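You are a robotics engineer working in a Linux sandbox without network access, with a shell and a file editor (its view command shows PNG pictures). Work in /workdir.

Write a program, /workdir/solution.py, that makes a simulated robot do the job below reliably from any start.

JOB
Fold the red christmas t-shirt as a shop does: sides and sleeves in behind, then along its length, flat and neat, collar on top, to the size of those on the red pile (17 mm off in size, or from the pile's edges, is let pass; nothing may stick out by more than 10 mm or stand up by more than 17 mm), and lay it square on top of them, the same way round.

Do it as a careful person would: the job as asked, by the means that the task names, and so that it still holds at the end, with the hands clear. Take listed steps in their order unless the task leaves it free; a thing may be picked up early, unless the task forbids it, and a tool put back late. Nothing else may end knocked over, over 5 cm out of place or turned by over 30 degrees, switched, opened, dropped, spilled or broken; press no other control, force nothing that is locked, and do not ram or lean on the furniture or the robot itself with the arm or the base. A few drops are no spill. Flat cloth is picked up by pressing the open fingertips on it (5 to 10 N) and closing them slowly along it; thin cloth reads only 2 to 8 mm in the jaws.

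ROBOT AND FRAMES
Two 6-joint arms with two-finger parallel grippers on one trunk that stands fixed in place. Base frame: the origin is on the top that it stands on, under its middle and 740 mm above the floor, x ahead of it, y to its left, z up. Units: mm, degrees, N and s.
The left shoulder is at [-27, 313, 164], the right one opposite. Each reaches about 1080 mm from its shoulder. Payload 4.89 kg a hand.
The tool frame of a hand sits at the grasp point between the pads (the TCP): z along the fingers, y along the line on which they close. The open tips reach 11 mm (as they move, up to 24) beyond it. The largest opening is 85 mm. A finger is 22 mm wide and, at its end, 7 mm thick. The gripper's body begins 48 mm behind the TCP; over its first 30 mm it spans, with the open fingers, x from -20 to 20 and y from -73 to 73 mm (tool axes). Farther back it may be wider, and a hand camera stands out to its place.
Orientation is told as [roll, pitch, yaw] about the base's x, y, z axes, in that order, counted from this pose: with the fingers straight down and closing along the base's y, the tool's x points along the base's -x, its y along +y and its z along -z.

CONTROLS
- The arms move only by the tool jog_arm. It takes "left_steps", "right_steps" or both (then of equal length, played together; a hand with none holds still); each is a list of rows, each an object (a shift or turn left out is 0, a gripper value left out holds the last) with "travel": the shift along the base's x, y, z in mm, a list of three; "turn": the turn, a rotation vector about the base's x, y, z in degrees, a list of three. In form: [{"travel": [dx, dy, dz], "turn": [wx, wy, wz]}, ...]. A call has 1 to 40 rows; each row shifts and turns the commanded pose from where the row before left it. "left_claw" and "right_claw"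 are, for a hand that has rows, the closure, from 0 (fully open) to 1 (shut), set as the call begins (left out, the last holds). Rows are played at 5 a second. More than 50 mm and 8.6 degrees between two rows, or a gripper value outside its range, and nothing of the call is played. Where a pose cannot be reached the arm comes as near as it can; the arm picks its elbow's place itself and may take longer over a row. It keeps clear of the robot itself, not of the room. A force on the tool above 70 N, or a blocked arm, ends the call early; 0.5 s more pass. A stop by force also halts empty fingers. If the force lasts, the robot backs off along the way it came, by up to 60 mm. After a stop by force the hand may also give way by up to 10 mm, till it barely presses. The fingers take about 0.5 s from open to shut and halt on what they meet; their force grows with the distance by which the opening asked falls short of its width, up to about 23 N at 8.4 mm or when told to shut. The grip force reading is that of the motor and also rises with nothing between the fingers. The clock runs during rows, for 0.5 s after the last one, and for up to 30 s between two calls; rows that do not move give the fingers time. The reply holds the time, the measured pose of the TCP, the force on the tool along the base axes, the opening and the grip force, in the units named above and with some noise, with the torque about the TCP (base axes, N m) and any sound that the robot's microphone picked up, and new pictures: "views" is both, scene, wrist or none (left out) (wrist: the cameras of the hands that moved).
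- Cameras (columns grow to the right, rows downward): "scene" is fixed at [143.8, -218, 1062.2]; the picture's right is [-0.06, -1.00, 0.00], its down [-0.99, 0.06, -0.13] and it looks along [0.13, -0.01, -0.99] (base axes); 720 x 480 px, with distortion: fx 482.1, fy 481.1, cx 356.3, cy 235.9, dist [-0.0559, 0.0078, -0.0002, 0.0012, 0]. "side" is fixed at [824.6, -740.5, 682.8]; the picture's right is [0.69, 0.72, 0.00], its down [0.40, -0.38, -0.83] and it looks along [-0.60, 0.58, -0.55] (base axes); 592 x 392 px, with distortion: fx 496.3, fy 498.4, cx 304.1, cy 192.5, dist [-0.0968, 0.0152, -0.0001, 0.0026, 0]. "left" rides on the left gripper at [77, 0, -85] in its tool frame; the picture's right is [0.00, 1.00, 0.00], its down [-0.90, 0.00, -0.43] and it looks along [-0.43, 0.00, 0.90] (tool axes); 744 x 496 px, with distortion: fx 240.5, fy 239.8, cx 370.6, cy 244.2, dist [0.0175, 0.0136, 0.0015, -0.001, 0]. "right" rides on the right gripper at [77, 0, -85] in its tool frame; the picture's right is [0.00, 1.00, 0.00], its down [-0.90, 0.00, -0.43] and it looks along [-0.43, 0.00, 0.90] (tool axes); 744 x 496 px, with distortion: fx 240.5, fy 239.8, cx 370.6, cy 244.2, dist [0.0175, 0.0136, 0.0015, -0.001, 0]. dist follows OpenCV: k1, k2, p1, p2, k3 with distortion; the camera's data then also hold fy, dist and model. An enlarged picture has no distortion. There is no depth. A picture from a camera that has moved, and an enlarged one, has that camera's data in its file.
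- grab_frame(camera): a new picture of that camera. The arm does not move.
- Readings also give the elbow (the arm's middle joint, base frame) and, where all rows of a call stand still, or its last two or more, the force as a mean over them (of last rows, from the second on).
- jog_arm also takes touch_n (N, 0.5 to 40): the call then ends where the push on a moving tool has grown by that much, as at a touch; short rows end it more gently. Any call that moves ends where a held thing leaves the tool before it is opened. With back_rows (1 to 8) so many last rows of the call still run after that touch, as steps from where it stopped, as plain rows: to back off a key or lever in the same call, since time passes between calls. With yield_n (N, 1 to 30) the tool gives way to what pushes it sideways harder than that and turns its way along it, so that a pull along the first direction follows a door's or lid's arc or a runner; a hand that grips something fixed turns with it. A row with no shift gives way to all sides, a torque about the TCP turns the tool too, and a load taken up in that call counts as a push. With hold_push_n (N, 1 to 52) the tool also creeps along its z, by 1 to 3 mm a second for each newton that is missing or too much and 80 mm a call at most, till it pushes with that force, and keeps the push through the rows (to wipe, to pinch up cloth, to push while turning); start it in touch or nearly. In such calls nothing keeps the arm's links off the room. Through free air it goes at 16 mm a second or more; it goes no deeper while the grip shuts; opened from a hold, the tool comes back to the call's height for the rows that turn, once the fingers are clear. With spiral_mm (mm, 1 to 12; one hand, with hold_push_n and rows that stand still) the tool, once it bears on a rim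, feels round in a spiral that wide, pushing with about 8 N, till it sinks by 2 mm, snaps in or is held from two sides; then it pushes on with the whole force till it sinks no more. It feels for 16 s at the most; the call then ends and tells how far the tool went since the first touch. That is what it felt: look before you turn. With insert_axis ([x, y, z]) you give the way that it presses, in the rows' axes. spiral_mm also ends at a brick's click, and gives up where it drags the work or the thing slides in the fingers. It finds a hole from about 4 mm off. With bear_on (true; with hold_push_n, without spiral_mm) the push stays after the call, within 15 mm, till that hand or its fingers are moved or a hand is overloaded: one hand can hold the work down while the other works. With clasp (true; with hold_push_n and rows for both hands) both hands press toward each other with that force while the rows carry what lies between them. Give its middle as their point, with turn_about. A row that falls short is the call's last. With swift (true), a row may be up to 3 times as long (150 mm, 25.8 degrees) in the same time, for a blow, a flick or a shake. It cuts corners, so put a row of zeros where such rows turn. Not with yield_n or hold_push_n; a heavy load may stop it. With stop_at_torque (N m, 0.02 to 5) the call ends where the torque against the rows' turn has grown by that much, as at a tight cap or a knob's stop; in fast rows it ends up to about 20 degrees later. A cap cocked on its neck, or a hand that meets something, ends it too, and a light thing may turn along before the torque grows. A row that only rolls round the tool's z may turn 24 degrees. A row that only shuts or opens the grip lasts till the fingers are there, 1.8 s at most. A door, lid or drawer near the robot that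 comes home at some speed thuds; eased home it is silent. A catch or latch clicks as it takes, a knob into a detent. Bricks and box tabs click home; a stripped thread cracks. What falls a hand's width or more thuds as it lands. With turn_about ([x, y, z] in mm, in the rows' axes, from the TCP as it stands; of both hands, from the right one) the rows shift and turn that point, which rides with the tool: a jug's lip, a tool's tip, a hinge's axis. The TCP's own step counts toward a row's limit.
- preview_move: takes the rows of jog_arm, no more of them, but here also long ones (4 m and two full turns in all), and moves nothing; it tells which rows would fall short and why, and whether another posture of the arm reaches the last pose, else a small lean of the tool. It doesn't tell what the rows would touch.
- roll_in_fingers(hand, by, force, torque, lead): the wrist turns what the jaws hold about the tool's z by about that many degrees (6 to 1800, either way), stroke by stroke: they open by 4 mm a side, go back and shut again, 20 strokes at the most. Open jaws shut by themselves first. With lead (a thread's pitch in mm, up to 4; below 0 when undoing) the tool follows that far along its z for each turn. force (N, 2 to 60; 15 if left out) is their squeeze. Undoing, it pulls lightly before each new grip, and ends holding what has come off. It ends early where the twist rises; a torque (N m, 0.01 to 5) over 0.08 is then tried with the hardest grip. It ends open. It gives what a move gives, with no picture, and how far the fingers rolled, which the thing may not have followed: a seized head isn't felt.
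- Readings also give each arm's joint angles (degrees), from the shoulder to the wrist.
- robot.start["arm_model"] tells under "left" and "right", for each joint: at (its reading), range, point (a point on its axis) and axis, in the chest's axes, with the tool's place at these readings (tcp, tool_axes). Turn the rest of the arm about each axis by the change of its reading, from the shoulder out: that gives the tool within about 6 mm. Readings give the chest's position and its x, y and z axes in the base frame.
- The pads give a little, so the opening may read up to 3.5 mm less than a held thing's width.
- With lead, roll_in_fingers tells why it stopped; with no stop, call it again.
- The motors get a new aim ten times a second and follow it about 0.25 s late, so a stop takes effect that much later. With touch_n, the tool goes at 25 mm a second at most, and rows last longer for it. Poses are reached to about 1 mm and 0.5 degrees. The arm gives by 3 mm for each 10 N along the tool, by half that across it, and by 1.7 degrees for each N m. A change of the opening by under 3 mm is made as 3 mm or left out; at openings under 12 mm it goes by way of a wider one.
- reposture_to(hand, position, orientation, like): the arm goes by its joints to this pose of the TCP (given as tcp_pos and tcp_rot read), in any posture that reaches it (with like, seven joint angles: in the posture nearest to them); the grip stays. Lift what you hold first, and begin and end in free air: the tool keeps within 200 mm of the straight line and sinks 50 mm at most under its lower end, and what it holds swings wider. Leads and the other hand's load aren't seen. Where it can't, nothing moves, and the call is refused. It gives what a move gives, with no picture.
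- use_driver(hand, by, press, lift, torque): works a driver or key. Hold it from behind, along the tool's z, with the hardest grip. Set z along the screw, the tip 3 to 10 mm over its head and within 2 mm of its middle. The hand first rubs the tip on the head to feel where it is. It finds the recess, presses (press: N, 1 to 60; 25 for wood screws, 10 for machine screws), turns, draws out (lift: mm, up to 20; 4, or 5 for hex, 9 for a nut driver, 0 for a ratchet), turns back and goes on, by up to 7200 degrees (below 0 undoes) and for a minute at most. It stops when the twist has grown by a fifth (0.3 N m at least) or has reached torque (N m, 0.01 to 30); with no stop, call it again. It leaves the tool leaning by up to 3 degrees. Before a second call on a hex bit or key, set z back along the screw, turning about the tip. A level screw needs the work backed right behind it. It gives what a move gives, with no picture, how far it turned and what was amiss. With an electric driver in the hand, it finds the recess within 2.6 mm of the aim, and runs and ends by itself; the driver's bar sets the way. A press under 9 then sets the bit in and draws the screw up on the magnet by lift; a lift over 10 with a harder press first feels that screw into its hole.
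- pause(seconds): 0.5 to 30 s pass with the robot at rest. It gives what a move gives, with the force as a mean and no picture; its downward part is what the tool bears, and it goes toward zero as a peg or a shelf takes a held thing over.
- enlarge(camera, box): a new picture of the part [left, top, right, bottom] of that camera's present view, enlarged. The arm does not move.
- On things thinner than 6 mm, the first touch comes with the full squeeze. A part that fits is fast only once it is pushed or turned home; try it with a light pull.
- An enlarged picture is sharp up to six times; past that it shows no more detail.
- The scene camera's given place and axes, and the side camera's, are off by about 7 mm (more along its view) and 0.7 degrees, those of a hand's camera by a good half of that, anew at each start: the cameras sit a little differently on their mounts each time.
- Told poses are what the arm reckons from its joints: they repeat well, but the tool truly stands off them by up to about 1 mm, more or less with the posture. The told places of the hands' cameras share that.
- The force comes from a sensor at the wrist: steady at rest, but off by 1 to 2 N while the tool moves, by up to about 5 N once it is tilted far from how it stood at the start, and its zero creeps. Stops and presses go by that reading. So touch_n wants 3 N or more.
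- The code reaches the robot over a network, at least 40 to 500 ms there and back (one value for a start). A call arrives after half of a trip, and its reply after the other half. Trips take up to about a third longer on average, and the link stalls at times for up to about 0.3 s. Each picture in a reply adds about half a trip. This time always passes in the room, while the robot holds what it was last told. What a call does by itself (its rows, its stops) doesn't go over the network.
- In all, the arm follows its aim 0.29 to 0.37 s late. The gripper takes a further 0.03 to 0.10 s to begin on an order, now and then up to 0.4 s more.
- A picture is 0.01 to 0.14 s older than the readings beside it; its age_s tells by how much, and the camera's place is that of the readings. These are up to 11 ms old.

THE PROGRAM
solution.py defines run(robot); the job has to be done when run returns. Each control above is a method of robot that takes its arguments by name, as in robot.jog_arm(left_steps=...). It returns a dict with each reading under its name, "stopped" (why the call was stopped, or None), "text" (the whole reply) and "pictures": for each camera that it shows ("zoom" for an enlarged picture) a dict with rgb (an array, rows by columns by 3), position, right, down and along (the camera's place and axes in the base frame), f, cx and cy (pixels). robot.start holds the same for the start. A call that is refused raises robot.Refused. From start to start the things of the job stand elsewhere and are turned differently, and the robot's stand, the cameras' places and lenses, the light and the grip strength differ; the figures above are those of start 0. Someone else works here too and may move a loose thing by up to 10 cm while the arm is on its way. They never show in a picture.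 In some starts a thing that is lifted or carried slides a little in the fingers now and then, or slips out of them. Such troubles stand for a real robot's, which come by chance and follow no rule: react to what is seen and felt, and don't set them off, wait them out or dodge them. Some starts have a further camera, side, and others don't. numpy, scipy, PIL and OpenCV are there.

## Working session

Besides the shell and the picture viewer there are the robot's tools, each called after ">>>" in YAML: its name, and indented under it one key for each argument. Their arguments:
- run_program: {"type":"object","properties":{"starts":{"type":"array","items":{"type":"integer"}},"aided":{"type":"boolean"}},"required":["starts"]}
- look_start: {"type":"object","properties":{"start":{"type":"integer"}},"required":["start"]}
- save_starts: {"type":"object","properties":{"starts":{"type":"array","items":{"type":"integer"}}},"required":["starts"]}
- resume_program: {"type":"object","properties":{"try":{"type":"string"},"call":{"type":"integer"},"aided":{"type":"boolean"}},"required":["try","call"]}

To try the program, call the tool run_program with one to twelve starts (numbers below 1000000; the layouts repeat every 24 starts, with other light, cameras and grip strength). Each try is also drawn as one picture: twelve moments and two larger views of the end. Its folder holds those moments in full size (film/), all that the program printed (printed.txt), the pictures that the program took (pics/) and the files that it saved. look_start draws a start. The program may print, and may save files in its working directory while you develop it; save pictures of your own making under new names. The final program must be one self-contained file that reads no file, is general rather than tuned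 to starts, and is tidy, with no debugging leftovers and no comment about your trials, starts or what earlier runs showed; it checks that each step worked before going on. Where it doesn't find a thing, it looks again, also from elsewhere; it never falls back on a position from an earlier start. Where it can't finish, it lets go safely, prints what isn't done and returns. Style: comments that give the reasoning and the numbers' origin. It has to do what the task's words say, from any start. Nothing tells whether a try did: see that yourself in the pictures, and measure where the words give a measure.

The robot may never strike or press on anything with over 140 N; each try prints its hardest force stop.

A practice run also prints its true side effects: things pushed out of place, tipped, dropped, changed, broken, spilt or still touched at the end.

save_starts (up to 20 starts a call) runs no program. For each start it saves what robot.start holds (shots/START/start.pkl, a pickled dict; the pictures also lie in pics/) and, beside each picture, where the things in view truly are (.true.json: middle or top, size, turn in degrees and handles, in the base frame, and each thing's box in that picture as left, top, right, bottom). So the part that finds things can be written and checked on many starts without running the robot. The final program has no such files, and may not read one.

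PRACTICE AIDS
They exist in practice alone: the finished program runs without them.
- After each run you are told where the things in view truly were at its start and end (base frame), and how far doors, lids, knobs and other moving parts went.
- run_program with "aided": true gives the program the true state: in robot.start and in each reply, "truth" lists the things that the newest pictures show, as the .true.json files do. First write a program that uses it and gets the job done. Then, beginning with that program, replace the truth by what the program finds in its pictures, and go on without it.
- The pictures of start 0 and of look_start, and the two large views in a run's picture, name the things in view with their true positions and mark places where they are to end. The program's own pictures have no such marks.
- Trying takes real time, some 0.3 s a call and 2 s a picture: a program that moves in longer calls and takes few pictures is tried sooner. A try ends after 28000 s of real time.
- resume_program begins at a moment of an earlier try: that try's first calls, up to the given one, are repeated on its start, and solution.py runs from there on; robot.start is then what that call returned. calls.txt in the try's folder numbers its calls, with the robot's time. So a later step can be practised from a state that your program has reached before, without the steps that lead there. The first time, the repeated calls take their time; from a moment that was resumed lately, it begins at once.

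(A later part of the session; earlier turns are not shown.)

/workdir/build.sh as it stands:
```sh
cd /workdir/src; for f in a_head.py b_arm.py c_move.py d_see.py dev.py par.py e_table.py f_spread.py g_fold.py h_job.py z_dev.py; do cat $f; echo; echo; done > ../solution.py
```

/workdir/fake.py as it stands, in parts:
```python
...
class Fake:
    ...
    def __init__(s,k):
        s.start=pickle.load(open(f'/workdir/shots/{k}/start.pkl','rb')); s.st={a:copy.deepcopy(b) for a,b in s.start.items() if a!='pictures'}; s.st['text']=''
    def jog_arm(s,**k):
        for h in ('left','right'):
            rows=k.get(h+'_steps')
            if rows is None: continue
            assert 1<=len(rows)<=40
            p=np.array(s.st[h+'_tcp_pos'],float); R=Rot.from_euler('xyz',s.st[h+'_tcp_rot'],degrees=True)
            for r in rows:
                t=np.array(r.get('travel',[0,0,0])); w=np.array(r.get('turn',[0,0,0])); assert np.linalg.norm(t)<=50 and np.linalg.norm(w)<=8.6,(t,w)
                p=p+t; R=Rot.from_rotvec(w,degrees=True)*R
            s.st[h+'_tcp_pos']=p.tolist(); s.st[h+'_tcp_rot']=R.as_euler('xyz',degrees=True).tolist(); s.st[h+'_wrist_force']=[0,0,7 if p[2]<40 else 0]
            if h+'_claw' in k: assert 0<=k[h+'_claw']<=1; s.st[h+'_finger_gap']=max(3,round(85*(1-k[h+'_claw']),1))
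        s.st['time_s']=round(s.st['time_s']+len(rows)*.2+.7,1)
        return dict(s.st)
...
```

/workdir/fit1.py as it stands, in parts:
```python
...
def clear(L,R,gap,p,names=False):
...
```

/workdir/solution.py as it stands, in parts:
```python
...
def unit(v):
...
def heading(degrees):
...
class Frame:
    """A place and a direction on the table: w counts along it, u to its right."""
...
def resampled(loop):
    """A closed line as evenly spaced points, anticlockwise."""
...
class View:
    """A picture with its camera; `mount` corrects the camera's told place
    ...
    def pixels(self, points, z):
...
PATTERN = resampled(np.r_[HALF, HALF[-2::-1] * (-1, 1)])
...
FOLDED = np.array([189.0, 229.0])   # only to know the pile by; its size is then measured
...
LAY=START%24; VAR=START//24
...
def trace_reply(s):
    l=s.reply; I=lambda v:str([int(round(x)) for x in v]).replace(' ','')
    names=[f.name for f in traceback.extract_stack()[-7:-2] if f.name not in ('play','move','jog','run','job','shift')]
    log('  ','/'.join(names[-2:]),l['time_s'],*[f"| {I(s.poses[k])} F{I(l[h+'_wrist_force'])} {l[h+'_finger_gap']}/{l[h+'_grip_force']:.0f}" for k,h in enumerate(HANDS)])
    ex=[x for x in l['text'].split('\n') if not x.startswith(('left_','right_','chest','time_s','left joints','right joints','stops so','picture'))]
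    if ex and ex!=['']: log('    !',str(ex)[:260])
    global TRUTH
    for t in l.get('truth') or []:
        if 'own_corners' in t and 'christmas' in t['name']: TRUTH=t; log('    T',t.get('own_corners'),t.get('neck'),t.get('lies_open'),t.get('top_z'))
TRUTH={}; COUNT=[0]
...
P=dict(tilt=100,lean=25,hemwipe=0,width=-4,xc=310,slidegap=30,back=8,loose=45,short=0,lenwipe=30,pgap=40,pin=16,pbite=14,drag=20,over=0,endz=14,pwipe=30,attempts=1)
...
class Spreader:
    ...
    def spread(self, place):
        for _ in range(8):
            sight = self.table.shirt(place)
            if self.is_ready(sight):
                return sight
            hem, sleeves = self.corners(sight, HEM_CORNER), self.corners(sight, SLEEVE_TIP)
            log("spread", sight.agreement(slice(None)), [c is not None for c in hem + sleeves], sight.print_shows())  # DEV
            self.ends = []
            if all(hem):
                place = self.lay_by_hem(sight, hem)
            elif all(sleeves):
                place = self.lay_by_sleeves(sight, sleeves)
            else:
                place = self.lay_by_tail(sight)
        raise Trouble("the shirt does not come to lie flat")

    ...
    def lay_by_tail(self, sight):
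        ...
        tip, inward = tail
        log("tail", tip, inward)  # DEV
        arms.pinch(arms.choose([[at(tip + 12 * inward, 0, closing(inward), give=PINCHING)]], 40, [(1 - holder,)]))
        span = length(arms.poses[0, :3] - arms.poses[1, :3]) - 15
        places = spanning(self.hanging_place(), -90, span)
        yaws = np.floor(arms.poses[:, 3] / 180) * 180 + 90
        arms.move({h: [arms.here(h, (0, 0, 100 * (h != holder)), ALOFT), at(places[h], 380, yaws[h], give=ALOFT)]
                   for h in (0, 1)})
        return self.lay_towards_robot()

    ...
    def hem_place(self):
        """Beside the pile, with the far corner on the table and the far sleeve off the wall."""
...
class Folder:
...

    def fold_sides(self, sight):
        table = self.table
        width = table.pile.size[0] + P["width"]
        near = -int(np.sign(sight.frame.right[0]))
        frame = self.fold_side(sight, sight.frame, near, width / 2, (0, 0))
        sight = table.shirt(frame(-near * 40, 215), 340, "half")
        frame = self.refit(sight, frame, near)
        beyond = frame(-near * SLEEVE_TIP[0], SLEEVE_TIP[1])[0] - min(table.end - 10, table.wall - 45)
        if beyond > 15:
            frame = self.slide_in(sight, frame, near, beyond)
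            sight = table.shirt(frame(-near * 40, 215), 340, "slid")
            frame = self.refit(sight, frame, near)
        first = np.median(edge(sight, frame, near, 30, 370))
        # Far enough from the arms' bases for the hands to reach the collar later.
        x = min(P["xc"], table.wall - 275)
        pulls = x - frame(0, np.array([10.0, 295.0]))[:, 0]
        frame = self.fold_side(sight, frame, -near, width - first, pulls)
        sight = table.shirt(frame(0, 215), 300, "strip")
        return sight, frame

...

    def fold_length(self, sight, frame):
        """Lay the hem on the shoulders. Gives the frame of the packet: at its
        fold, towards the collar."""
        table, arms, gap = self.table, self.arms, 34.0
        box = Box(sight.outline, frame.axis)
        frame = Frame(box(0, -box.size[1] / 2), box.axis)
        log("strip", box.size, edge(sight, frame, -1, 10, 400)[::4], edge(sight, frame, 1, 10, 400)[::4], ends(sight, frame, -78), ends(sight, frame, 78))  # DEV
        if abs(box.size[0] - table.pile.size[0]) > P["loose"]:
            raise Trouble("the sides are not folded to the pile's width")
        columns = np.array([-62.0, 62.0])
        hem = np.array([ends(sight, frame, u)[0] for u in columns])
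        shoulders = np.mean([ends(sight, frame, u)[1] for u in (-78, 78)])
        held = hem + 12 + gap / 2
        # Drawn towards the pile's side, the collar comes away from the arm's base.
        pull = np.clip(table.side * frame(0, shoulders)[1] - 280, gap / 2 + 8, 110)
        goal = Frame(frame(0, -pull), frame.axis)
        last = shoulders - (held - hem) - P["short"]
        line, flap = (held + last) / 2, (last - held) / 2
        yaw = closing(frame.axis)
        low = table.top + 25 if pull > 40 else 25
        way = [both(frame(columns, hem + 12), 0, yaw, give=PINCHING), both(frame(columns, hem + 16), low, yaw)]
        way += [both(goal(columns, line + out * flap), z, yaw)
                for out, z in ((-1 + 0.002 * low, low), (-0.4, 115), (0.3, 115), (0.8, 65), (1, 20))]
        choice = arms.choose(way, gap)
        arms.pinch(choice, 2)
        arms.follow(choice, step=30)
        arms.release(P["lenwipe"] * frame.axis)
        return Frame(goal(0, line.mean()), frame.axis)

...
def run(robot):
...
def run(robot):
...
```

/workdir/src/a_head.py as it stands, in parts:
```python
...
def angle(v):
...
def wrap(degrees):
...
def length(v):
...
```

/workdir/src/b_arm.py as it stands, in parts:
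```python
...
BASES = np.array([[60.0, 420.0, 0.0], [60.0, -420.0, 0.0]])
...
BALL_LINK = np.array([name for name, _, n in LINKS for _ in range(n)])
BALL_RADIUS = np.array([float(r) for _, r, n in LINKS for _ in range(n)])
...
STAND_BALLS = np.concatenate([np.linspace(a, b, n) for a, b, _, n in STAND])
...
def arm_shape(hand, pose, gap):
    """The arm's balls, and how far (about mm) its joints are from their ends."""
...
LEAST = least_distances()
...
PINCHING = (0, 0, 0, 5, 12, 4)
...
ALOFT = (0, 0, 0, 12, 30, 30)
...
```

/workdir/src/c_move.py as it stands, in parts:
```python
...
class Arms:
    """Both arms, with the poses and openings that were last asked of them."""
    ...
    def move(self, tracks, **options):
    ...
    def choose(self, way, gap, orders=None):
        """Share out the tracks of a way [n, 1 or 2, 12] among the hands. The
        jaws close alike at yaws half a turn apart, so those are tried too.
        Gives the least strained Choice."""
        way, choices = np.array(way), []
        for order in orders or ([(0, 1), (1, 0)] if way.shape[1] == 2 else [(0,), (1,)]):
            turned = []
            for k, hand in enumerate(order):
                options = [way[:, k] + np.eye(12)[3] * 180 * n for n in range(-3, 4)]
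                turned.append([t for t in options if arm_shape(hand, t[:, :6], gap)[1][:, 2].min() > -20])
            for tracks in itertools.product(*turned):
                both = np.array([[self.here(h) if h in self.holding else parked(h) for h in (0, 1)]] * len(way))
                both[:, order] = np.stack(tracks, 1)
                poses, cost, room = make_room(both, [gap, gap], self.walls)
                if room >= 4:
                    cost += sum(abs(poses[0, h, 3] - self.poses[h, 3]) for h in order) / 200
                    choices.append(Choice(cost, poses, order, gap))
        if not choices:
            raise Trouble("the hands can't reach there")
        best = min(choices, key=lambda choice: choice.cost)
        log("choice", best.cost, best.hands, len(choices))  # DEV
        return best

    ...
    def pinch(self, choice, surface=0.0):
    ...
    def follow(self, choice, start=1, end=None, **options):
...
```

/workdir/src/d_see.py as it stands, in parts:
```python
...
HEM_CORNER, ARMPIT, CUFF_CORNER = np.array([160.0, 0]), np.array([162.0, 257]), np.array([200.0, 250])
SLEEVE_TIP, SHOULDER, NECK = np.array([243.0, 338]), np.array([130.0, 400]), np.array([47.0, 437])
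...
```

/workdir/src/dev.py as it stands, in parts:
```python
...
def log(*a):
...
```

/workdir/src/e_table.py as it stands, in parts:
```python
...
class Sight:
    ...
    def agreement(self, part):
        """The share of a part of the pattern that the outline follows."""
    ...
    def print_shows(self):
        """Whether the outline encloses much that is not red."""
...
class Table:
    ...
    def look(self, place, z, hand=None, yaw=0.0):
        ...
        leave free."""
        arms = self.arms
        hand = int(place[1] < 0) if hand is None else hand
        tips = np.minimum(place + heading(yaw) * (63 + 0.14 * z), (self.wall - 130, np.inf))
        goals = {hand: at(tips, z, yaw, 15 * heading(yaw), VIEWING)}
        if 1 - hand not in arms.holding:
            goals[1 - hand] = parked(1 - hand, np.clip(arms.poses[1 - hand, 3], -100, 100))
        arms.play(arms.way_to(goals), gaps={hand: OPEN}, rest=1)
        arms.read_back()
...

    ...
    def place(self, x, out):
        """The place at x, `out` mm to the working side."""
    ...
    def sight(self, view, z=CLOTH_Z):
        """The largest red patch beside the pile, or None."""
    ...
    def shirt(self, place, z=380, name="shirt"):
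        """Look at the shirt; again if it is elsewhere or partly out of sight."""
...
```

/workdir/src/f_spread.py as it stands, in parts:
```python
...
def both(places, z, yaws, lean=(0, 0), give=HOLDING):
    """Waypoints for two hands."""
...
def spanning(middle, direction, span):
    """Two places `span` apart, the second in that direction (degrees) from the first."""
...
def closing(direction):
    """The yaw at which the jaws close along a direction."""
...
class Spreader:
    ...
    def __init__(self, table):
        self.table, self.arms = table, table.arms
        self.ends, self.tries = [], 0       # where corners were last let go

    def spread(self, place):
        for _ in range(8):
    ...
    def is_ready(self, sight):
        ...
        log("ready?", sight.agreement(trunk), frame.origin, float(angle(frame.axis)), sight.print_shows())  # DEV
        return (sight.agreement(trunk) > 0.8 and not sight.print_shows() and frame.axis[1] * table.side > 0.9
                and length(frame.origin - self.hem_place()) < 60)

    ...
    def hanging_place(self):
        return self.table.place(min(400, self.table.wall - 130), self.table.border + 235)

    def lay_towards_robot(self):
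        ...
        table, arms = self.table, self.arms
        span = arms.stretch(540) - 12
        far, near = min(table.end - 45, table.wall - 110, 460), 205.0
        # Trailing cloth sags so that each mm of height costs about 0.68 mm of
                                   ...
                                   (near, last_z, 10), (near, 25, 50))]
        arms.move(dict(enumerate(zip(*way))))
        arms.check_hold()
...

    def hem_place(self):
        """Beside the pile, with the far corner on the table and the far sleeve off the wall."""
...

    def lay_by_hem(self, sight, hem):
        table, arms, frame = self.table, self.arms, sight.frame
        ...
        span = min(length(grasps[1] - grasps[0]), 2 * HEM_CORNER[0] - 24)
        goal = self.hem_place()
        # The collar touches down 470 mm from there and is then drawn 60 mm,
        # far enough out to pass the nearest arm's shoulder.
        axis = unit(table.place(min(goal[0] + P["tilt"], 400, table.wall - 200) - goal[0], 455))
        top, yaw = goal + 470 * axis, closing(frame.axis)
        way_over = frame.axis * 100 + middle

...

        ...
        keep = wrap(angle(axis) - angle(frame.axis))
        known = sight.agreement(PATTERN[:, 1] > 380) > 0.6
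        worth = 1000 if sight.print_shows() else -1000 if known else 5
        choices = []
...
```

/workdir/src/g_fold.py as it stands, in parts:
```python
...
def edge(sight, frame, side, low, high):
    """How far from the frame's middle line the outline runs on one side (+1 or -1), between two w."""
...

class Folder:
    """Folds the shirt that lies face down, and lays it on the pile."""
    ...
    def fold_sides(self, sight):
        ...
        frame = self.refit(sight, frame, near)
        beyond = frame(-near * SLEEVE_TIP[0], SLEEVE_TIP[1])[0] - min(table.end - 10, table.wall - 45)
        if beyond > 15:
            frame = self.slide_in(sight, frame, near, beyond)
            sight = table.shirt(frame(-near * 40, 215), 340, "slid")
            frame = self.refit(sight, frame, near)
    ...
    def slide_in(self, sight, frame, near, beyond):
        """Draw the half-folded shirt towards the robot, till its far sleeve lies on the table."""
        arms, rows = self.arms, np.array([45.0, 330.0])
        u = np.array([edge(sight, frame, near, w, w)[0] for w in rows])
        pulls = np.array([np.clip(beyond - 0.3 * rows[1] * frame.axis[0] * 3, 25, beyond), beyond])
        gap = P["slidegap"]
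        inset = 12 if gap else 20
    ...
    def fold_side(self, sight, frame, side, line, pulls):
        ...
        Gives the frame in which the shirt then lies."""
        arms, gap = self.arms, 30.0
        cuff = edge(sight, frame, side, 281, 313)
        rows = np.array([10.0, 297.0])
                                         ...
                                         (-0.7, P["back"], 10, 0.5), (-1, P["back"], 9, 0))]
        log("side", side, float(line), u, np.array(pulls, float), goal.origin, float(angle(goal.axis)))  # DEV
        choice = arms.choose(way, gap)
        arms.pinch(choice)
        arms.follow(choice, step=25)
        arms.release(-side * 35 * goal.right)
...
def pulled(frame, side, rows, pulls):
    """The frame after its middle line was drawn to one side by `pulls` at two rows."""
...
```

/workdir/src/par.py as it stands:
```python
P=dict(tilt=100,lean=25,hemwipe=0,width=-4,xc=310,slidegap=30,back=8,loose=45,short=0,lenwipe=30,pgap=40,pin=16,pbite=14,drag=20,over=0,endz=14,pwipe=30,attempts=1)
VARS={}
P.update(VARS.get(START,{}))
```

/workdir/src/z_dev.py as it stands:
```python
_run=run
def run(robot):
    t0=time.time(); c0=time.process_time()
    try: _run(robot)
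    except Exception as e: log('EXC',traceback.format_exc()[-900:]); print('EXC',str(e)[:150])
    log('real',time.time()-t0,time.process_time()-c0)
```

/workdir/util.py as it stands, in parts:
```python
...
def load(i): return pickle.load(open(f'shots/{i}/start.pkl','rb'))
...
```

```bash
cd /workdir; cat > t2.py <<'E'
"""dry run: kinematic robot, painted scene, scripted cloth"""
import sys,os,json,numpy as np
from fake import Fake
k=int(sys.argv[1]); os.makedirs(f'/tmp/f_start{k}',exist_ok=True); src=open('solution.py').read(); os.chdir(f'/tmp/f_start{k}'); open('log.txt','w'); os.system('rm -f s*.png')
exec(src)
for a in sys.argv[2:]: P[a.split('=')[0]]=float(a.split('=')[1])
PILES={0:(128,219,116),1:(194,184,114),2:(264,175,86),4:(217,195,62),5:(209,-223,-64),6:(308,364,91),7:(218,152,65),8:(145,-207,-95),9:(134,-227,-90),11:(197,-207,-83),13:(176,-175,-72),14:(251,-272,-74),16:(267,-276,-99),18:(90,-170,-90),19:(297,217,88),20:(264,-224,-70),21:(282,212,102),23:(264,-119,-109)}
try: PILES.update({int(a):b for a,b in json.load(open('/workdir/piles.json')).items()})
except Exception: pass
FA=LAY in (0,1,2,3,4,6,7,12,19,21); END={4:408,13:553,9:606,10:606,15:602,17:605,18:606}.get(LAY,450 if FA else 657)
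px,py,pa=PILES[LAY]; PF=Frame((px,py),heading(pa+90.))
R=Fake(LAY); R.start['pictures'].pop('side',None); t=json.load(open(f'/workdir/shots/{LAY}/pics/000_scene.true.json'))['things']; t=[q for q in t if 'christmas' in q['name']]
c=np.array(t[0]['centre'][:2]) if t else np.array([230,-130*np.sign(py)]); CL=[c+heading(np.arange(0,360,30.)+LAY*40)*np.array([130,80,90,95,85,80,120,80,90,95,85,80])[:,None]]
def grab(camera):
    p=dict(R.start['pictures'][camera]); T=Rotation.from_euler('xyz',R.st[camera+'_tcp_rot'],degrees=True).as_matrix()*[-1,1,-1]
    p.update(position=np.array(R.st[camera+'_tcp_pos'])+T@[77,0,-85],right=T@[0,1,0],down=T@unit([-.9,0,-.43]),along=T@unit([-.43,0,.9]))
    im=np.full((496,744,3),200,np.uint8); v=View(p)
    def poly(q,z,col):
        q=resampled(np.array(q,float)); cv2.fillPoly(im,[np.int32(np.stack(v.pixels(q,z),-1)*8)],col,cv2.LINE_AA,3)
    poly([(END,-500),(END+300,-500),(END+300,500),(END,500)],0,(150,160,190) if FA else (240,240,240))
    for q in CL: poly(q,3,(160,40,50))
    poly(PF(*(FOLDED/2*[[-1,-1],[1,-1],[1,1],[-1,1]]).T),42,(160,40,50)); ring=heading(np.arange(0,360,10.))
    poly(PF(0,-45)+67*ring,42,(220,215,200)); poly(PF(0,-45)+25*ring,42,(40,130,70)); p['rgb']=im
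    return dict(R.st,pictures={camera:p})
R.grab_frame=grab
def hook(cls,name,before=None,after=None):
    f=getattr(cls,name)
    def g(s,*a,**k):
        if before: before(s,*a)
        r=f(s,*a,**k)
        if after: after(s,r,*a)
        return r
    setattr(cls,name,g)
def tail(s,choice,*a):
    if not s.holding and len(choice.hands)==1:
        sg=-np.sign(py); b=(sg*PF(*(FOLDED/2*[[-1,-1],[1,-1],[1,1],[-1,1]]).T)[:,1]).max(); x=min(380,END-(100 if FA else 188))
        CL[:]=[np.array([(x,sg*(b+115)),(x+40,sg*(b+200)),(x+40,sg*(b+330)),(x-40,sg*(b+330)),(x-40,sg*(b+200))])]
hook(Arms,'pinch',tail)
def laid(s,r):
    f=Frame((min(END-45,s.table.wall-110,460),r[1]),(-1,0)); CL[:]=[f(*np.array([(160,0),(162,240),(215,290),(-215,290),(-162,240),(-160,0)],float).T)]
hook(Spreader,'lay_towards_robot',after=laid)
S={}
def flat(s,r,*a):
    g=s.hem_place(); CL[:]=[Frame(g,r-g)(*PATTERN.T)]; S['lo'],S['hi']=-999,999
hook(Spreader,'lay_by_hem',after=flat)
def paint(f): CL[:]=[f(np.clip(PATTERN[:,0],S['lo'],S['hi']),PATTERN[:,1])]
def folded(s,r,sight,frame,side,line,pulls): S['hi' if side>0 else 'lo']=side*line; paint(r)
hook(Folder,'fold_side',after=folded); hook(Folder,'slide_in',after=lambda s,r,*a:paint(r))
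def packet(s,r,*a): CL[:]=[r(np.clip(PATTERN[:,0],-93,93),np.maximum(PATTERN[:,1]-208,0))]
hook(Folder,'fold_length',after=packet)
run(R); L=[l.strip() for l in open('log.txt') if not l.startswith(' ')]
print(k,'t',R.st['time_s'],L[-1],[l[7:-2].replace(', ','').replace(' (','(') for l in L if l.startswith('choice')],*[l for l in L if l.startswith(('TROUBLE',))])
if any(l.startswith('EXC') for l in L): print(open('log.txt').read()[-900:])
E
sed -i "s/s.st\['text'\]=''/s.st['text']=''; s.st['stopped']=None/; s/\[0,0,7 if p\[2\]<40 else 0\]/[0,0,7 if p[2]<45 else 0]/" fake.py
python3 - <<'E'
s=open('/workdir/fake.py').read()
s=s.replace("            for r in rows:\n","            for r in (rows[:max(1,len(rows)//3)] if 'touch_n' in k else rows):\n")
open('/workdir/fake.py','w').write(s)
E
(python3 t2.py 16 & python3 t2.py 1; wait); grep -v '^ ' /tmp/f_start1/log.txt | cut -c1-220
```

```text
16 t 182.2 real 24.7 24.1 ['0.06(0,)', '0.01(1,)', '1.61(10)', '6.0(10)', '7.0(10)', '0.41(10)', '2.7(01)', '95.2(01)']
1 t 199.0 real 30.4 36.1 ['0.26(1,)', '0.0(0,)', '4.1(10)', '13.4(10)', '119.6(10)', '17.6(01)', '0.45(01)', '6.4(01)', '27.0(01)']
end 448.5 0.23
calib 8 [235, 202, 40, 0, 0, -0, 0, -0, -0, -0, 0, -0, -0, 0, 0] [0.27, 0.16, -0.18, 0.6, -0.01, -0.03, -0.01, 0.3, -0.05, 0.21, -0.27, 0.43, -0.05, 0.15, 0.31, -0.07]
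pile [193.2, 183.5] -246.0 [192.6, 233.8] 40.0 [234.7, 202.2] [0.2, -45.4]
snap 1 pile top None
snap 2 shirt top None
ready? 0.3 [31.6, -212.5] 81.4 False
spread 0.18 [False, True, False, False] False
choice 0.26 (1,) 2
tip [223.6, -61.1] [-0.78, -0.62]
tail [349.5, -66.4] [0.01, -1]
choice 0.0 (0,) 2
snap 3 shirt top None
ready? 0.77 [405.7, -187.5] 179.8 False
spread 0.51 [True, True, False, False] False
choice 4.1 (1, 0) 2
choice 13.4 (1, 0) 3
hem 102.6 -77.4 5 (1, 0) [270.5, 23] [0.21, -0.98]
snap 4 shirt top None
ready? 1.0 [270.1, 23] -77.7 False
side 1 94.3 [150.9, 211.6] [0, 0] [249.6, 18.5] -77.7
choice 119.6 (1, 0) 4
snap 5 half top None
half [0.94, 0.03] 0.08 [96, 96, 96, 96, 96, 96, 96, 97, 97, 97, 97, 97, 96]
choice 17.6 (0, 1) 8
snap 6 slid top None
half [1.45, -0.02] 0.02 [98, 96, 97, 97, 96, 96, 97, 97, 97, 97, 97, 98, 98]
side -1 91.8 [150.4, 211.4] [105.1, 106.1] [310, 7] -90.0
choice 0.45 (0, 1) 8
snap 7 strip top None
strip [189, 438] [94, 95, 95, 95, 95, 95, 95, 95, 95, 95, 95, 95, 95] [93, 94, 93, 93, 93, 93, 93, 93, 93, 93, 93, 94, 93] (-0, 428.4) (-0, 425.6)
choice 6.4 (0, 1) 8
pile [193.2, 183.6] -245.9 [192.7, 233.7] 40.0 [234.9, 202.2] [-0.1, -45.7]
snap 8 pile top None
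snap 9 packet top None
packet [187.9, 230.9] [[0, 220], [0, 220]] [94, 94, 94, 94, 94, 94] [94, 94, 92, 92, 92, 94]
choice 27.0 (0, 1) 4
snap 10 final top None
real 30.4 36.1
```

```bash
cd /workdir; export OMP_NUM_THREADS=1 OPENBLAS_NUM_THREADS=1; echo 0 2 4 5 6 7 8 9 11 13 14 18 19 20 21 23 | xargs -n1 -P2 python3 t2.py 2>&1 | cut -c1-330
```

```text
Trouble: there is no free way
2 t 71.8 real 2.4 2.4 ['0.05(1,)', '0.01(0,)'] TROUBLE there is no free way ['lay_by_tail:1011', 'g:30', 'lay_towards_robot:1043', 'move:321']
4 t 180.5 real 12.6 12.5 ['0.68(1,)', '0.01(0,)', '4.3(10)', '11.8(10)', '21.0(01)', '0.41(01)', '2.1(01)', '8.0(01)']
0 t 195.8 real 16.0 15.9 ['0.44(1,)', '0.0(0,)', '2.8(10)', '11.3(10)', '24.2(01)', '9.4(01)', '0.45(01)', '3.9(01)', '52.5(01)']
Trouble: the hands can't reach there
5 t 154.8 real 10.0 10.0 ['0.39(0,)', '0.0(1,)', '1.39(10)', '8.3(10)', '13.8(10)', '0.41(10)', '1.36(01)'] TROUBLE the hands can't reach there ['lay_on_pile:1265', 'choose:369']
6 t 200.7 real 14.4 14.3 ['0.15(1,)', '0.0(0,)', '0.85(10)', '9.1(10)', '12.5(01)', '4.9(01)', '0.45(01)', '4.4(01)', '19.0(01)']
Trouble: the hands can't reach there
7 t 101.5 real 6.8 6.8 ['5.2(1,)', '0.01(0,)', '4.6(10)', '15.9(10)'] TROUBLE the hands can't reach there ['fold_sides:1137', 'g:30', 'fold_side:1204', 'choose:369']
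8 t 181.4 real 12.0 11.9 ['0.26(0,)', '0.0(1,)', '1.08(10)', '7.5(10)', '10.9(10)', '0.41(10)', '1.5(01)', '71.7(10)']
9 t 209.0 real 14.6 14.5 ['0.44(0,)', '0.0(1,)', '0.76(10)', '7.5(10)', '8.1(10)', '0.43(10)', '0.8(10)', '2.5(01)', '191.1(01)']
11 t 181.2 real 11.6 11.5 ['1.37(0,)', '0.01(1,)', '2.1(10)', '7.8(10)', '12.1(10)', '0.41(10)', '1.46(01)', '33.8(10)']
13 t 210.6 real 16.0 15.9 ['1.29(0,)', '0.01(1,)', '3.9(10)', '15.9(10)', '177.6(01)', '12.8(10)', '0.74(10)', '7.9(10)', '87.6(10)']
Trouble: the hands can't reach there
14 t 155.4 real 10.9 10.8 ['0.58(0,)', '0.01(1,)', '1.61(10)', '6.1(10)', '7.0(10)', '0.41(10)', '1.8(01)'] TROUBLE the hands can't reach there ['lay_on_pile:1265', 'choose:369']
19 t 193.4 real 11.9 11.8 ['0.25(1,)', '0.01(0,)', '1.96(10)', '9.7(10)', '14.6(01)', '5.7(01)', '0.45(01)', '5.2(01)', '10.6(01)']
18 t 202.5 real 15.5 15.4 ['0.44(0,)', '0.0(1,)', '1.98(10)', '10.4(10)', '20.2(10)', '3.4(10)', '0.77(10)', '2.1(01)', '19.7(10)']
Trouble: the hands can't reach there
20 t 155.2 real 9.6 9.5 ['0.04(0,)', '0.01(1,)', '2.1(10)', '7.7(10)', '12.4(10)', '0.41(10)', '1.38(01)'] TROUBLE the hands can't reach there ['lay_on_pile:1265', 'choose:369']
21 t 195.2 real 13.7 13.5 ['0.15(1,)', '0.0(0,)', '2.4(10)', '10.7(10)', '20.3(01)', '7.8(01)', '0.45(01)', '4.9(01)', '12.3(01)']
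Trouble: the hands can't reach there
23 t 105.9 real 7.1 7.1 ['2.0(0,)', '0.01(1,)', '6.1(10)', '15.9(10)'] TROUBLE the hands can't reach there ['fold_sides:1137', 'g:30', 'fold_side:1204', 'choose:369']
```

```bash
cd /workdir; cat > dbg.py <<'E'
def explain(poses,gaps,walls):
    out=[]
    names=['L'+n for n in BALL_LINK]+['R'+n for n in BALL_LINK]+['baseL']*3+['baseR']*3+['post']*6+['pole']*18
    for k,p in enumerate(poses):
        sh=[arm_shape(h,p[h],gaps[h]) for h in (0,1)]; b=np.r_[sh[0][0],sh[1][0]]; o=np.r_[b,STAND_BALLS]
        d=length(b[:,None]-o)-LEAST; i,j=np.unravel_index(d.argmin(),d.shape); w=[(d.min(),names[i]+'-'+names[j])]
        for h in (0,1): w.append((sh[h][1].min(),'LR'[h]+['far','near','roll','swing'][sh[h][1].argmin()]))
        for n,off in walls: e=off-b@n-np.tile(BALL_RADIUS,2); w.append((e.min(),names[e.argmin()]+'-wall'))
        m=min(w); out.append(f"   {k} {np.round(p).astype(int).tolist()} {m[0]:.0f} {m[1]}")
    return '\n'.join(out)
_mr=make_room; HIST=[]
def make_room(way,gaps,walls):
    r=_mr(way,gaps,walls); HIST.append((r,list(gaps),walls)); return r
_ch=Arms.choose
def ch(s,*a,**k):
    HIST.clear(); c=None
    try:
        c=_ch(s,*a,**k); return c
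    finally:
        if (c is None or c.cost>P.get('show',999)) and HIST:
            r,g,w=min(HIST,key=lambda h:h[0][1]); print(traceback.extract_stack()[-2].name,[(round(h[0][1]),round(h[0][2])) for h in HIST]); print(explain(r[0],g,w))
Arms.choose=ch
_mv=Arms.move
def mv(s,*a,**k):
    try: _mv(s,*a,**k)
    except Trouble: r,g,w=HIST[-1]; print(explain(r[0],g,w)); raise
Arms.move=mv
E
sed -i "s#^exec(src)#exec(src); exec(open('/workdir/dbg.py').read())#" t2.py; export OMP_NUM_THREADS=1 OPENBLAS_NUM_THREADS=1; for k in 2 20 7; do python3 t2.py $k | cut -c1-200; done;  python3 t2.py 13 show=60 | cut -c1-200; python3 t2.py 16 show=60 | cut -c1-200
```

```text
   0 [[400, 50, 380, 90, 0, 0], [400, -379, 380, -90, 0, 0]] 52 Relbow-wall
   1 [[454, 44, 365, 90, 0, 0], [454, -373, 365, -90, 0, 0]] 100 Relbow-wall
   2 [[444, 44, 310, 90, 0, 0], [444, -373, 310, -90, 0, 0]] 87 Relbow-wall
   3 [[304, 44, 245, 90, 0, 0], [304, -373, 245, -90, 11, -9]] 9 Relbow-wall
   4 [[205, 39, 205, 90, 1, 8], [205, -368, 205, -90, -4, -20]] -42 Rfinger-Rupper
   5 [[205, 19, 25, 90, 0, 2], [205, -348, 25, -90, 73, -26]] 57 Rfinger-baseR
Trouble: there is no free way
2 t 71.8 real 2.2 2.3 ['0.05(1,)', '0.01(0,)'] TROUBLE there is no free way ['g:30', 'lay_towards_robot:1043', 'mv:25', 'move:321']
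Trouble: the hands can't reach there
20 t 155.2 real 8.9 9.0 ['0.04(0,)', '0.01(1,)', '2.1(10)', '7.7(10)', '12.4(10)', '0.41(10)', '1.38(01)'] TROUBLE the hands can't reach there ['lay_on_pile:1265', 'ch:18', 'choose:369']
fold_side [(413, -6), (42111, -94), (41824, -104), (42096, -95), (430, -5), (425, -5), (434, -6), (430, -5)]
   0 [[125, -52, 0, -77, 0, 0], [126, -345, 0, -101, 24, 39]] -6 Rfinger-baseR
   1 [[121, -53, 14, -78, 0, 0], [123, -346, 14, -89, 43, 41]] -4 Rfinger-baseR
   2 [[119, -53, 14, -78, 0, 0], [121, -346, 14, -89, 45, 40]] -6 Rfinger-baseR
   3 [[139, -49, 33, -78, 1, 0], [171, -336, 62, -79, 26, 22]] 22 Rknuckles-Rshoulder
   4 [[164, -43, 43, -78, 1, -2], [230, -322, 85, -78, 19, 13]] 12 Rupper-wall
   5 [[180, -40, 27, -78, 1, -2], [283, -311, 48, -78, 12, 7]] 53 Lshoulder-wall
   6 [[192, -37, 9, -78, 0, -2], [313, -305, 9, -78, 10, 5]] 54 Lshoulder-wall
Trouble: the hands can't reach there
7 t 101.5 real 6.2 6.2 ['5.2(1,)', '0.01(0,)', '4.6(10)', '15.9(10)'] TROUBLE the hands can't reach there ['g:30', 'fold_side:1204', 'ch:18', 'choose:369']
fold_side [(260, 3), (177, 8), (281, 0), (177, 8), (34312, -92), (217301, -104), (135468, -105), (200057, -106)]
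   0 [[117, 13, 0, -111, -1, -7], [105, 307, 0, 95, 40, 6]] 8 Lknuckles-post
   1 [[113, 14, 14, -103, 3, -9], [101, 308, 14, 88, 48, 1]] 9 Rfinger-baseL
   2 [[111, 14, 14, -102, 4, -9], [99, 308, 14, 88, 49, 0]] 8 Rfinger-baseL
   3 [[132, 11, 34, -100, 1, -10], [151, 299, 62, 80, 36, 7]] 13 Lforearm-Rwrist2
   4 [[157, 6, 44, -100, 0, -9], [212, 288, 85, 80, 28, 9]] 13 Lforearm-Rwrist2
   5 [[174, 3, 27, -100, 0, -9], [266, 278, 48, 80, 21, 8]] 12 Lforearm-Rwrist2
   6 [[186, 1, 9, -100, 0, -9], [297, 273, 9, 80, 19, 7]] 14 Lwrist1-Rwrist2
lay_on_pile [(87, 10)]
   0 [[355, 284, 0, -177, 29, -17], [198, 289, 0, -2, 17, -4]] 10 Lshoulder-Rcamera
   1 [[355, 264, 60, -181, 28, -20], [197, 269, 60, -1, 17, -5]] 12 Lwrist2-Rforearm
   2 [[352, 194, 180, -182, 20, -12], [195, 199, 180, -2, 8, 0]] 12 Lwrist2-Rwrist3
   3 [[351, 138, 276, -182, 17, -7], [193, 142, 276, -2, 3, 3]] 16 Lwrist2-Rwrist3
   4 [[206, 24, 276, -127, 11, 9], [112, -102, 276, 53, -6, 20]] 23 Lupper-wall
   5 [[22, -143, 271, -74, 6, 37], [71, -292, 271, 108, -17, 40]] 12 Lwrist3-Rwrist3
   6 [[22, -143, 221, -76, -2, 31], [71, -292, 221, 108, 12, 52]] 11 Rupper-wall
   7 [[86, -122, 189, -72, -2, 19], [134, -271, 189, 108, 14, 44]] 12 Lwrist3-Rwrist2
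   8 [[165, -96, 118, -72, 0, 9], [214, -245, 118, 108, 12, 23]] 18 Rupper-wall
   9 [[219, -78, 54, -72, 0, 4], [267, -228, 54, 108, 11, 14]] 37 Lwrist3-Rwrist2
13 t 210.6 real 15.1 15.2 ['1.29(0,)', '0.01(1,)', '3.9(10)', '15.9(10)', '177.6(01)', '12.8(10)', '0.74(10)', '7.9(10)', '87.6(10)']
lay_on_pile [(95, 11), (23189, -76)]
   0 [[309, 282, 0, -9, 1, 0], [465, 260, 0, -9, 1, 0]] 14 Lbody-Rcamera
   1 [[306, 263, 60, -9, 2, -2], [462, 240, 60, -9, 3, -1]] 15 Lbody-Rcamera
   2 [[296, 193, 180, -9, 7, -3], [451, 171, 180, -9, 6, 0]] 12 Lupper-wall
   3 [[287, 139, 275, -9, 9, 0], [443, 116, 275, -9, 9, 0]] 14 Lbody-Rcamera
   4 [[186, -111, 275, 36, 4, 20], [312, -17, 275, 36, 20, 3]] 24 Lwrist3-Rwrist2
   5 [[121, -333, 270, 81, 3, 39], [146, -178, 270, 78, 35, 8]] 11 Lforearm-Rwrist3
   6 [[121, -333, 220, 81, 43, 22], [146, -178, 220, 81, -1, 28]] 11 Lwrist2-Rwrist3
   7 [[186, -343, 188, 81, 42, 22], [211, -188, 188, 81, -4, 28]] 15 Lwrist2-Rwrist3
   8 [[268, -356, 118, 81, 27, 11], [293, -201, 118, 81, -16, 19]] 17 Lwrist2-Rforearm
   9 [[323, -365, 54, 81, 20, 1], [348, -209, 54, 81, -16, 14]] 14 Lwrist2-Rforearm
16 t 182.2 real 8.2 8.3 ['0.06(0,)', '0.01(1,)', '1.61(10)', '6.0(10)', '7.0(10)', '0.41(10)', '2.7(01)', '95.2(01)']
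```

```bash
cd /workdir; python3 - <<'E'
s=open('src/c_move.py').read()
s=s.replace("[1][:, 2].min() > -20])","[1][:, 2].min() > -70])")
open('src/c_move.py','w').write(s)

s=open('src/f_spread.py').read()
s=s.replace("self.table.place(min(400, self.table.wall - 130), self.table.border + 235)","self.table.place(min(400, self.table.wall - 130), self.table.border + 195)")
a=s.index("        far, near = min(table.end - 45"); b=s.index("        arms.move(dict(enumerate")
s=s[:a]+'''        out, yaws = table.border + 195, arms.poses[:, 3]
        far = min(table.end - 45, table.wall - 110, 460)
        # The outer hand has to keep 190 mm from the base of its arm.
        beside = max(BASES[0, 1] - (out + span / 2 - 25), 0)
        near = max(BASES[0, 0] + np.sqrt(max(190 ** 2 - beside ** 2, 0)), 200)
        # Trailing cloth sags so that each mm of height costs about 0.68 mm of
        # its 338 mm. The hands stop pulling where its edge has come to `far`.
        last_z = min((SLEEVE_TIP[1] - (far - near)) / 0.68, 260)
        way = [both(spanning(table.place(x, out), -90, apart), z, yaws, give=ALOFT)
               for x, z, apart in ((far + 50, 365, span), (far + 40, 310, span),
                                   ((far + near) / 2, (310 + last_z) / 2 + 15, span),
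                                   (near, last_z, span - 30), (near - 15, 25, min(span - 50, 350)))]
'''+s[b:]
s=s.replace('''        self.ends, self.tries = [], 0       # where corners were last let go
''','''        self.ends, self.tries = [], 0       # where corners were last let go
        self.layouts = self.find_layouts()
''')
s=s.replace('''        return (sight.agreement(trunk) > 0.8 and not sight.print_shows() and frame.axis[1] * table.side > 0.9
                and length(frame.origin - self.hem_place()) < 60)''','''        return (sight.agreement(trunk) > 0.8 and not sight.print_shows() and frame.axis[1] * table.side > 0.9
                and length(frame.origin - self.layouts[1].origin) < 60 and self.can_fold(frame, 70))''')
a=s.index("    def hem_place(self):"); b=s.index("    def lay_by_hem")
s=s[:a]+'''    def can_fold(self, frame, strain):
        """Whether the hands reach the near side of a shirt that lies there."""
        near, u = -np.sign(frame.right[0]), np.array([HEM_CORNER[0] - 10, 210])
        way = side_way(frame, pulled(frame, near, SIDE_ROWS, np.full(2, 21)), near, u, self.table.pile.size[0] / 2)
        try:
            return self.arms.choose(way, SIDE_GAP).cost < strain
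        except Trouble:
            return False

    def find_layouts(self):
        """Where the shirt shall lie, its hem beside the pile: first with both
        hem corners on the table, then as much farther out as folding needs."""
        table = self.table
        out, layouts = max(table.border + 20, -100), []
        for x in np.arange(min(table.end - 178, table.wall - 280, 330), min(table.wall - 230, 390), 15):
            # The collar touches down far enough out to pass the nearest arm's shoulder.
            layouts.append(Frame(table.place(x, out), table.place(min(x + P["tilt"], 410, table.wall - 195) - x, 455)))
            if self.can_fold(layouts[-1], 30):
                break
        log("layouts", layouts[0].origin, layouts[-1].origin, layouts[-1].axis)  # DEV
        return layouts[0], layouts[-1]

'''+s[b:]
a=s.index("        goal = self.hem_place()\n"); b=s.index("        top, yaw = goal")
s=s[:a]+'''        known = sight.print_shows() or sight.agreement(PATTERN[:, 1] > 380) > 0.6
        goal, axis = self.layouts[int(known)].origin, self.layouts[int(known)].axis
        # The collar touches down 470 mm from there and is then drawn 60 mm.
'''+s[b:]
s=s.replace('''        known = sight.agreement(PATTERN[:, 1] > 380) > 0.6
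        worth =''','''        worth =''')
open('src/f_spread.py','w').write(s)

s=open('src/g_fold.py').read()
a=s.index('        arms, gap = self.arms, 30.0\n        cuff'); b=s.index('        log("side"')
s=s[:a]+'''        arms = self.arms
        u = np.array([edge(sight, frame, side, 12, 12)[0] - 10, np.median(edge(sight, frame, side, 281, 313)) - 12])
        u -= np.maximum(frame(side * u, SIDE_ROWS)[:, 0] - (self.table.end - 20), 0)
        # The inner jaw gathers half the opening; a little more pull makes the cloth taut.
        goal = pulled(frame, side, SIDE_ROWS, np.maximum(pulls, SIDE_GAP / 2 + 6))
'''+s[b:]
s=s.replace('''        choice = arms.choose(way, gap)
        arms.pinch(choice)
        arms.follow(choice, step=25)''','''        choice = arms.choose(side_way(frame, goal, side, u, line), SIDE_GAP)
        arms.pinch(choice)
        arms.follow(choice, step=25)''')
s=s.replace('''class Folder:''','''SIDE_ROWS, SIDE_GAP = np.array([10.0, 297.0]), 30.0      # the hem's corner and the middle of the cuff


def side_way(frame, goal, side, u, line):
    """The hands' way for a side fold: from u in `frame`, over u = line in `goal`."""
    flap, yaw = u - SIDE_GAP / 2 - line, closing(frame.right)
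    last_yaw = yaw + wrap(angle(goal.axis) - angle(frame.axis))
    way = [both(frame(side * u, SIDE_ROWS), 0, yaw, give=PINCHING), both(frame(side * (u + 4), SIDE_ROWS), 14, yaw)]
    return way + [both(goal(side * (line + out * flap + back), SIDE_ROWS), z + up * np.minimum(0.8 * flap, 75), last_yaw)
                  for out, back, z, up in ((1, 0, 14, 0), (0.5, 0, 10, 0.7), (-0.1, 0, 10, 1),
                                           (-0.7, P["back"], 10, 0.5), (-1, P["back"], 9, 0))]


class Folder:''')
a=s.index("        beyond = frame(-near * SLEEVE_TIP"); b=s.index('            sight = table.shirt(frame(-near * 40, 215), 340, "slid")')
s=s[:a]+'''        beyond = frame(-near * np.array([HEM_CORNER[0] + 10, 222]), SIDE_ROWS)[:, 0] - min(table.end - 8, table.wall - 55)
        if beyond.max() > 12:
            frame = self.slide_in(sight, frame, near, beyond)
'''+s[b:]
a=s.index("        arms, rows = self.arms, np.array([45.0, 330.0])"); b=s.index("        gap = P[")
s=s[:a]+'''        arms, rows = self.arms, np.array([60.0, 310.0])
        u = np.array([edge(sight, frame, near, w, w)[0] for w in rows])
        # The collar's end may gain on the hem till the shirt lies square.
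        pulls = np.array([max(beyond[0], beyond[1] - np.ptp(rows) * max(frame.axis[0], 0), 22), max(beyond[1], 22)])
'''+s[b:]
open('src/g_fold.py','w').write(s)
s=open('t2.py').read()
s=s.replace("g=s.hem_place(); CL[:]=[Frame(g,r-g)(*PATTERN.T)]","CL[:]=[min(s.layouts,key=lambda f:length(f(0,210)-r))(*PATTERN.T)]")
s=s.replace("if l.startswith(('TROUBLE',))])","if l.startswith(('TROUBLE','layouts'))])")
open('t2.py','w').write(s)
E
sh build.sh; export OMP_NUM_THREADS=1 OPENBLAS_NUM_THREADS=1; echo 0 1 2 4 5 7 8 9 13 14 16 18 20 23 | xargs -n1 -P2 python3 t2.py 2>&1 | grep -v '^  ' | sed "s/'//g" | cut -c1-420
```

```text
0 t 200.2 real 18.9 18.8 [22.1(01) , 0.44(1,), 0.0(0,), 2.7(10), 11.1(10), 22.6(01) , 22.8(01) , 5.3(01) , 0.45(01), 5.0(01), 53.2(01)] layouts [270.5, 60.9] [270.5, 60.9] [0.21, -0.98]
Trouble: the first fold has shifted the shirt
1 t 139.4 real 20.8 20.6 [33.6(01), 29.9(01), 0.26(1,), 0.0(0,), 3.7(10), 12.4(10), 103.0(10), 3.0(10), 9.9(10), 15.4(01), 30.5(01), 30.7(01)] layouts [270.5, 28] [285.5, 28] [0.21, -0.98] TROUBLE the first fold has shifted the shirt [fold_sides:1172, refit:1189]
2 t 194.8 real 21.2 21.0 [25.1(01) , 0.05(1,), 0.01(0,), 2.9(10), 11.3(10), 25.6(01) , 25.8(01) , 6.3(01) , 0.45(01), 4.9(01), 12.0(01)] layouts [270.5, 50.5] [270.5, 50.5] [0.21, -0.98]
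4 t 177.6 real 20.0 19.9 [18.6(01) , 0.68(1,), 0.01(0,), 4.2(10), 10.5(10), 18.9(01) , 19.3(01) , 0.4(01), 2.0(01), 7.8(01) ] layouts [330, 35.1] [330, 35.1] [0.17, -0.98]
lay_on_pile [(4705, -17), (3646, -18), (9212, -72), (1911, -51)]
Trouble: the hands cant reach there
5 t 154.0 real 16.2 16.0 [11.8(10) , 0.39(0,), 0.0(1,), 1.36(10), 7.3(10), 11.8(10) , 12.3(10) , 0.57(10), 1.28(01)] layouts [330, -65.3] [330, -65.3] [0.17, 0.98] TROUBLE the hands cant reach there [lay_on_pile:1288, ch:18, choose:369]
can_fold [(348, -3), (82267, -98), (268, -2), (82089, -102), (42340, -105), (81910, -96), (556, -6), (291, -2), (289, -1), (575, -6), (292, -1), (305, -2)]
Trouble: the first fold has shifted the shirt
7 t 139.2 real 27.3 27.1 [182.2(10), 62.7(01), 35.8(01), 30.9(01), 26.8(01) , 5.2(1,), 0.01(0,), 4.2(10), 15.2(10), 4.2(10), 10.3(10), 18.7(01), 27.5(01) , 28.0(01) ] layouts [270.5, -4.7] [345.5, -4.7] [0.14, -0.99] TROUBLE the first fold has shifted the shirt [fold_sides:1172, refit:1189]
8 t 181.6 real 16.9 16.9 [9.1(10) , 0.26(0,), 0.0(1,), 1.09(10), 6.4(10), 9.2(10) , 9.6(10) , 0.55(10), 1.4(01), 55.6(10)] layouts [330, -80.4] [330, -80.4] [0.17, 0.98]
9 t 208.6 real 18.8 18.7 [7.5(10) , 0.44(0,), 0.0(1,), 0.87(10), 7.0(10), 7.8(10) , 8.0(10) , 0.4(10) , 6.8(10), 1.74(01), 211.2(01)] layouts [316.5, -100] [316.5, -100] [0.18, 0.98]
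13 t 204.0 real 27.5 27.3 [34.0(10), 142.9(01), 29.7(10), 1.29(0,), 0.01(1,), 3.7(10), 14.7(10), 34.5(10), 151.7(01), 7.6(10) , 7.4(10), 5.9(01), 69.6(10)] layouts [264, -27.6] [294, -27.6] [0.12, 0.99]
lay_on_pile [(1275, -7), (741, 0), (884, -17), (925, -15)]
Trouble: the hands cant reach there
14 t 154.6 real 15.2 15.1 [6.0(10) , 0.58(0,), 0.01(1,), 1.69(10), 5.4(10), 6.3(10) , 6.7(10), 0.62(10), 1.72(01)] layouts [330, -100] [330, -100] [0.17, 0.98] TROUBLE the hands cant reach there [lay_on_pile:1288, ch:18, choose:369]
16 t 181.2 real 14.5 14.4 [6.0(10) , 0.06(0,), 0.01(1,), 1.72(10), 5.3(10), 6.4(10) , 6.8(10), 0.61(10), 2.5(01), 96.0(01)] layouts [330, -100] [330, -100] [0.17, 0.98]
18 t 202.7 real 18.6 18.5 [17.7(10) , 0.44(0,), 0.0(1,), 1.83(10), 9.4(10), 18.5(10) , 19.1(10) , 1.02(10) , 5.7(10), 1.28(01), 18.7(10)] layouts [316.5, -48.8] [316.5, -48.8] [0.18, 0.98]
lay_on_pile [(2102, -18), (659, 0), (6790, -60), (6279, -61)]
Trouble: the hands cant reach there
20 t 155.0 real 14.0 13.9 [10.3(10) , 0.04(0,), 0.01(1,), 2.1(10), 6.8(10), 10.8(10) , 11.2(10) , 0.51(10), 1.32(01)] layouts [330, -73.5] [330, -73.5] [0.17, 0.98] TROUBLE the hands cant reach there [lay_on_pile:1288, ch:18, choose:369]
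23 t 179.2 real 22.8 22.8 [62.6(10) , 37.3(10), 31.5(10) , 26.8(10), 2.0(0,), 0.01(1,), 5.7(10), 14.4(10), 61.8(10) , 79.3(10) , 0.6(10), 0.81(01), 13.5(10)] layouts [330, 30] [375, 30] [0.08, 1]
```

```bash
cd /workdir; sed -i 's/END+300/END+400/g' t2.py; export OMP_NUM_THREADS=1 OPENBLAS_NUM_THREADS=1; (python3 t2.py 20 | head -12| cut -c1-200 > v/a.txt & python3 t2.py 9 show=100 | head -12 | cut -c1-200 > v/b.txt; wait); cat v/a.txt v/b.txt
```

```text
lay_on_pile [(2102, -18), (659, 0), (6790, -60), (6279, -61)]
   0 [[315, 286, 0, -11, 1, 0], [470, 257, 0, -11, 0, 0]] 14 Lbody-Rcamera
   1 [[312, 266, 60, -11, 1, -3], [466, 238, 60, -11, 3, -3]] 16 Lbody-Rcamera
   2 [[299, 197, 180, -11, -6, -19], [453, 169, 180, -11, 7, -6]] 18 Lupper-wall
   3 [[289, 143, 275, -11, -18, -29], [443, 115, 275, -10, 11, -1]] 40 Lupper-wall
   4 [[201, -131, 275, 37, -57, 56], [302, -11, 275, 58, 69, 26]] 5 Rwrist1-wall
   5 [[163, -344, 270, 97, 81, 14], [110, -197, 270, 123, -132, -7]] 9 Lfar
   6 [[163, -344, 220, 106, 64, 7], [110, -197, 220, 111, -68, 5]] 11 Rwrist3-wall
   7 [[225, -321, 188, 109, 45, 3], [172, -174, 188, 110, -52, 13]] 34 Rshoulder-wall
   8 [[304, -293, 118, 110, 19, 1], [250, -145, 118, 110, -18, 16]] 17 Lroll
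   9 [[356, -274, 54, 110, 14, -4], [302, -126, 54, 110, -12, 6]] 19 Lroll
Trouble: the hands can't reach there
lay_on_pile [(210, 6), (1453, -25), (124734, -219), (43188, -60)]
   0 [[277, 281, 0, -181, -7, -14], [433, 260, 0, -12, 15, 0]] 11 Lcamera-Rcamera
   1 [[274, 261, 60, -188, -7, -23], [430, 241, 60, -9, 13, 6]] 20 Rwrist1-wall
   2 [[265, 192, 180, -189, -11, -24], [421, 171, 180, -9, 17, 2]] 13 Lupper-wall
   3 [[258, 137, 276, -188, -12, -27], [414, 116, 276, -8, 21, -7]] 35 Rwrist1-wall
   4 [[108, -102, 276, -139, -10, -8], [226, 1, 276, 40, 47, -3]] 12 Lwrist3-Rupper
   5 [[-2, -305, 271, -133, -32, 17], [-2, -148, 271, 89, 31, 21]] 6 Lbody-Rupper
   6 [[-2, -305, 221, -94, 33, 29], [-2, -148, 221, 87, -1, 5]] 10 Lcamera-Rfinger
   7 [[65, -305, 188, -89, 36, 24], [64, -148, 188, 89, -14, 8]] 13 Lfinger-baseR
   8 [[148, -305, 118, -90, 27, 5], [148, -148, 118, 90, -30, 5]] 15 Rupper-wall
   9 [[204, -305, 54, -90, 26, 0], [204, -148, 54, 90, -27, 3]] 33 Rforearm-baseR
9 t 208.6 real 16.3 16.2 ['7.5(10) ', '0.44(0,)', '0.0(1,)', '0.87(10)', '7.0(10)', '7.8(10) ', '8.0(10) ', '0.4(10) ', '6.8(10)', '1.74(01)', '211.2(01)'] layouts [316.5, -100] [316.5, -100] [0.18, 0
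```

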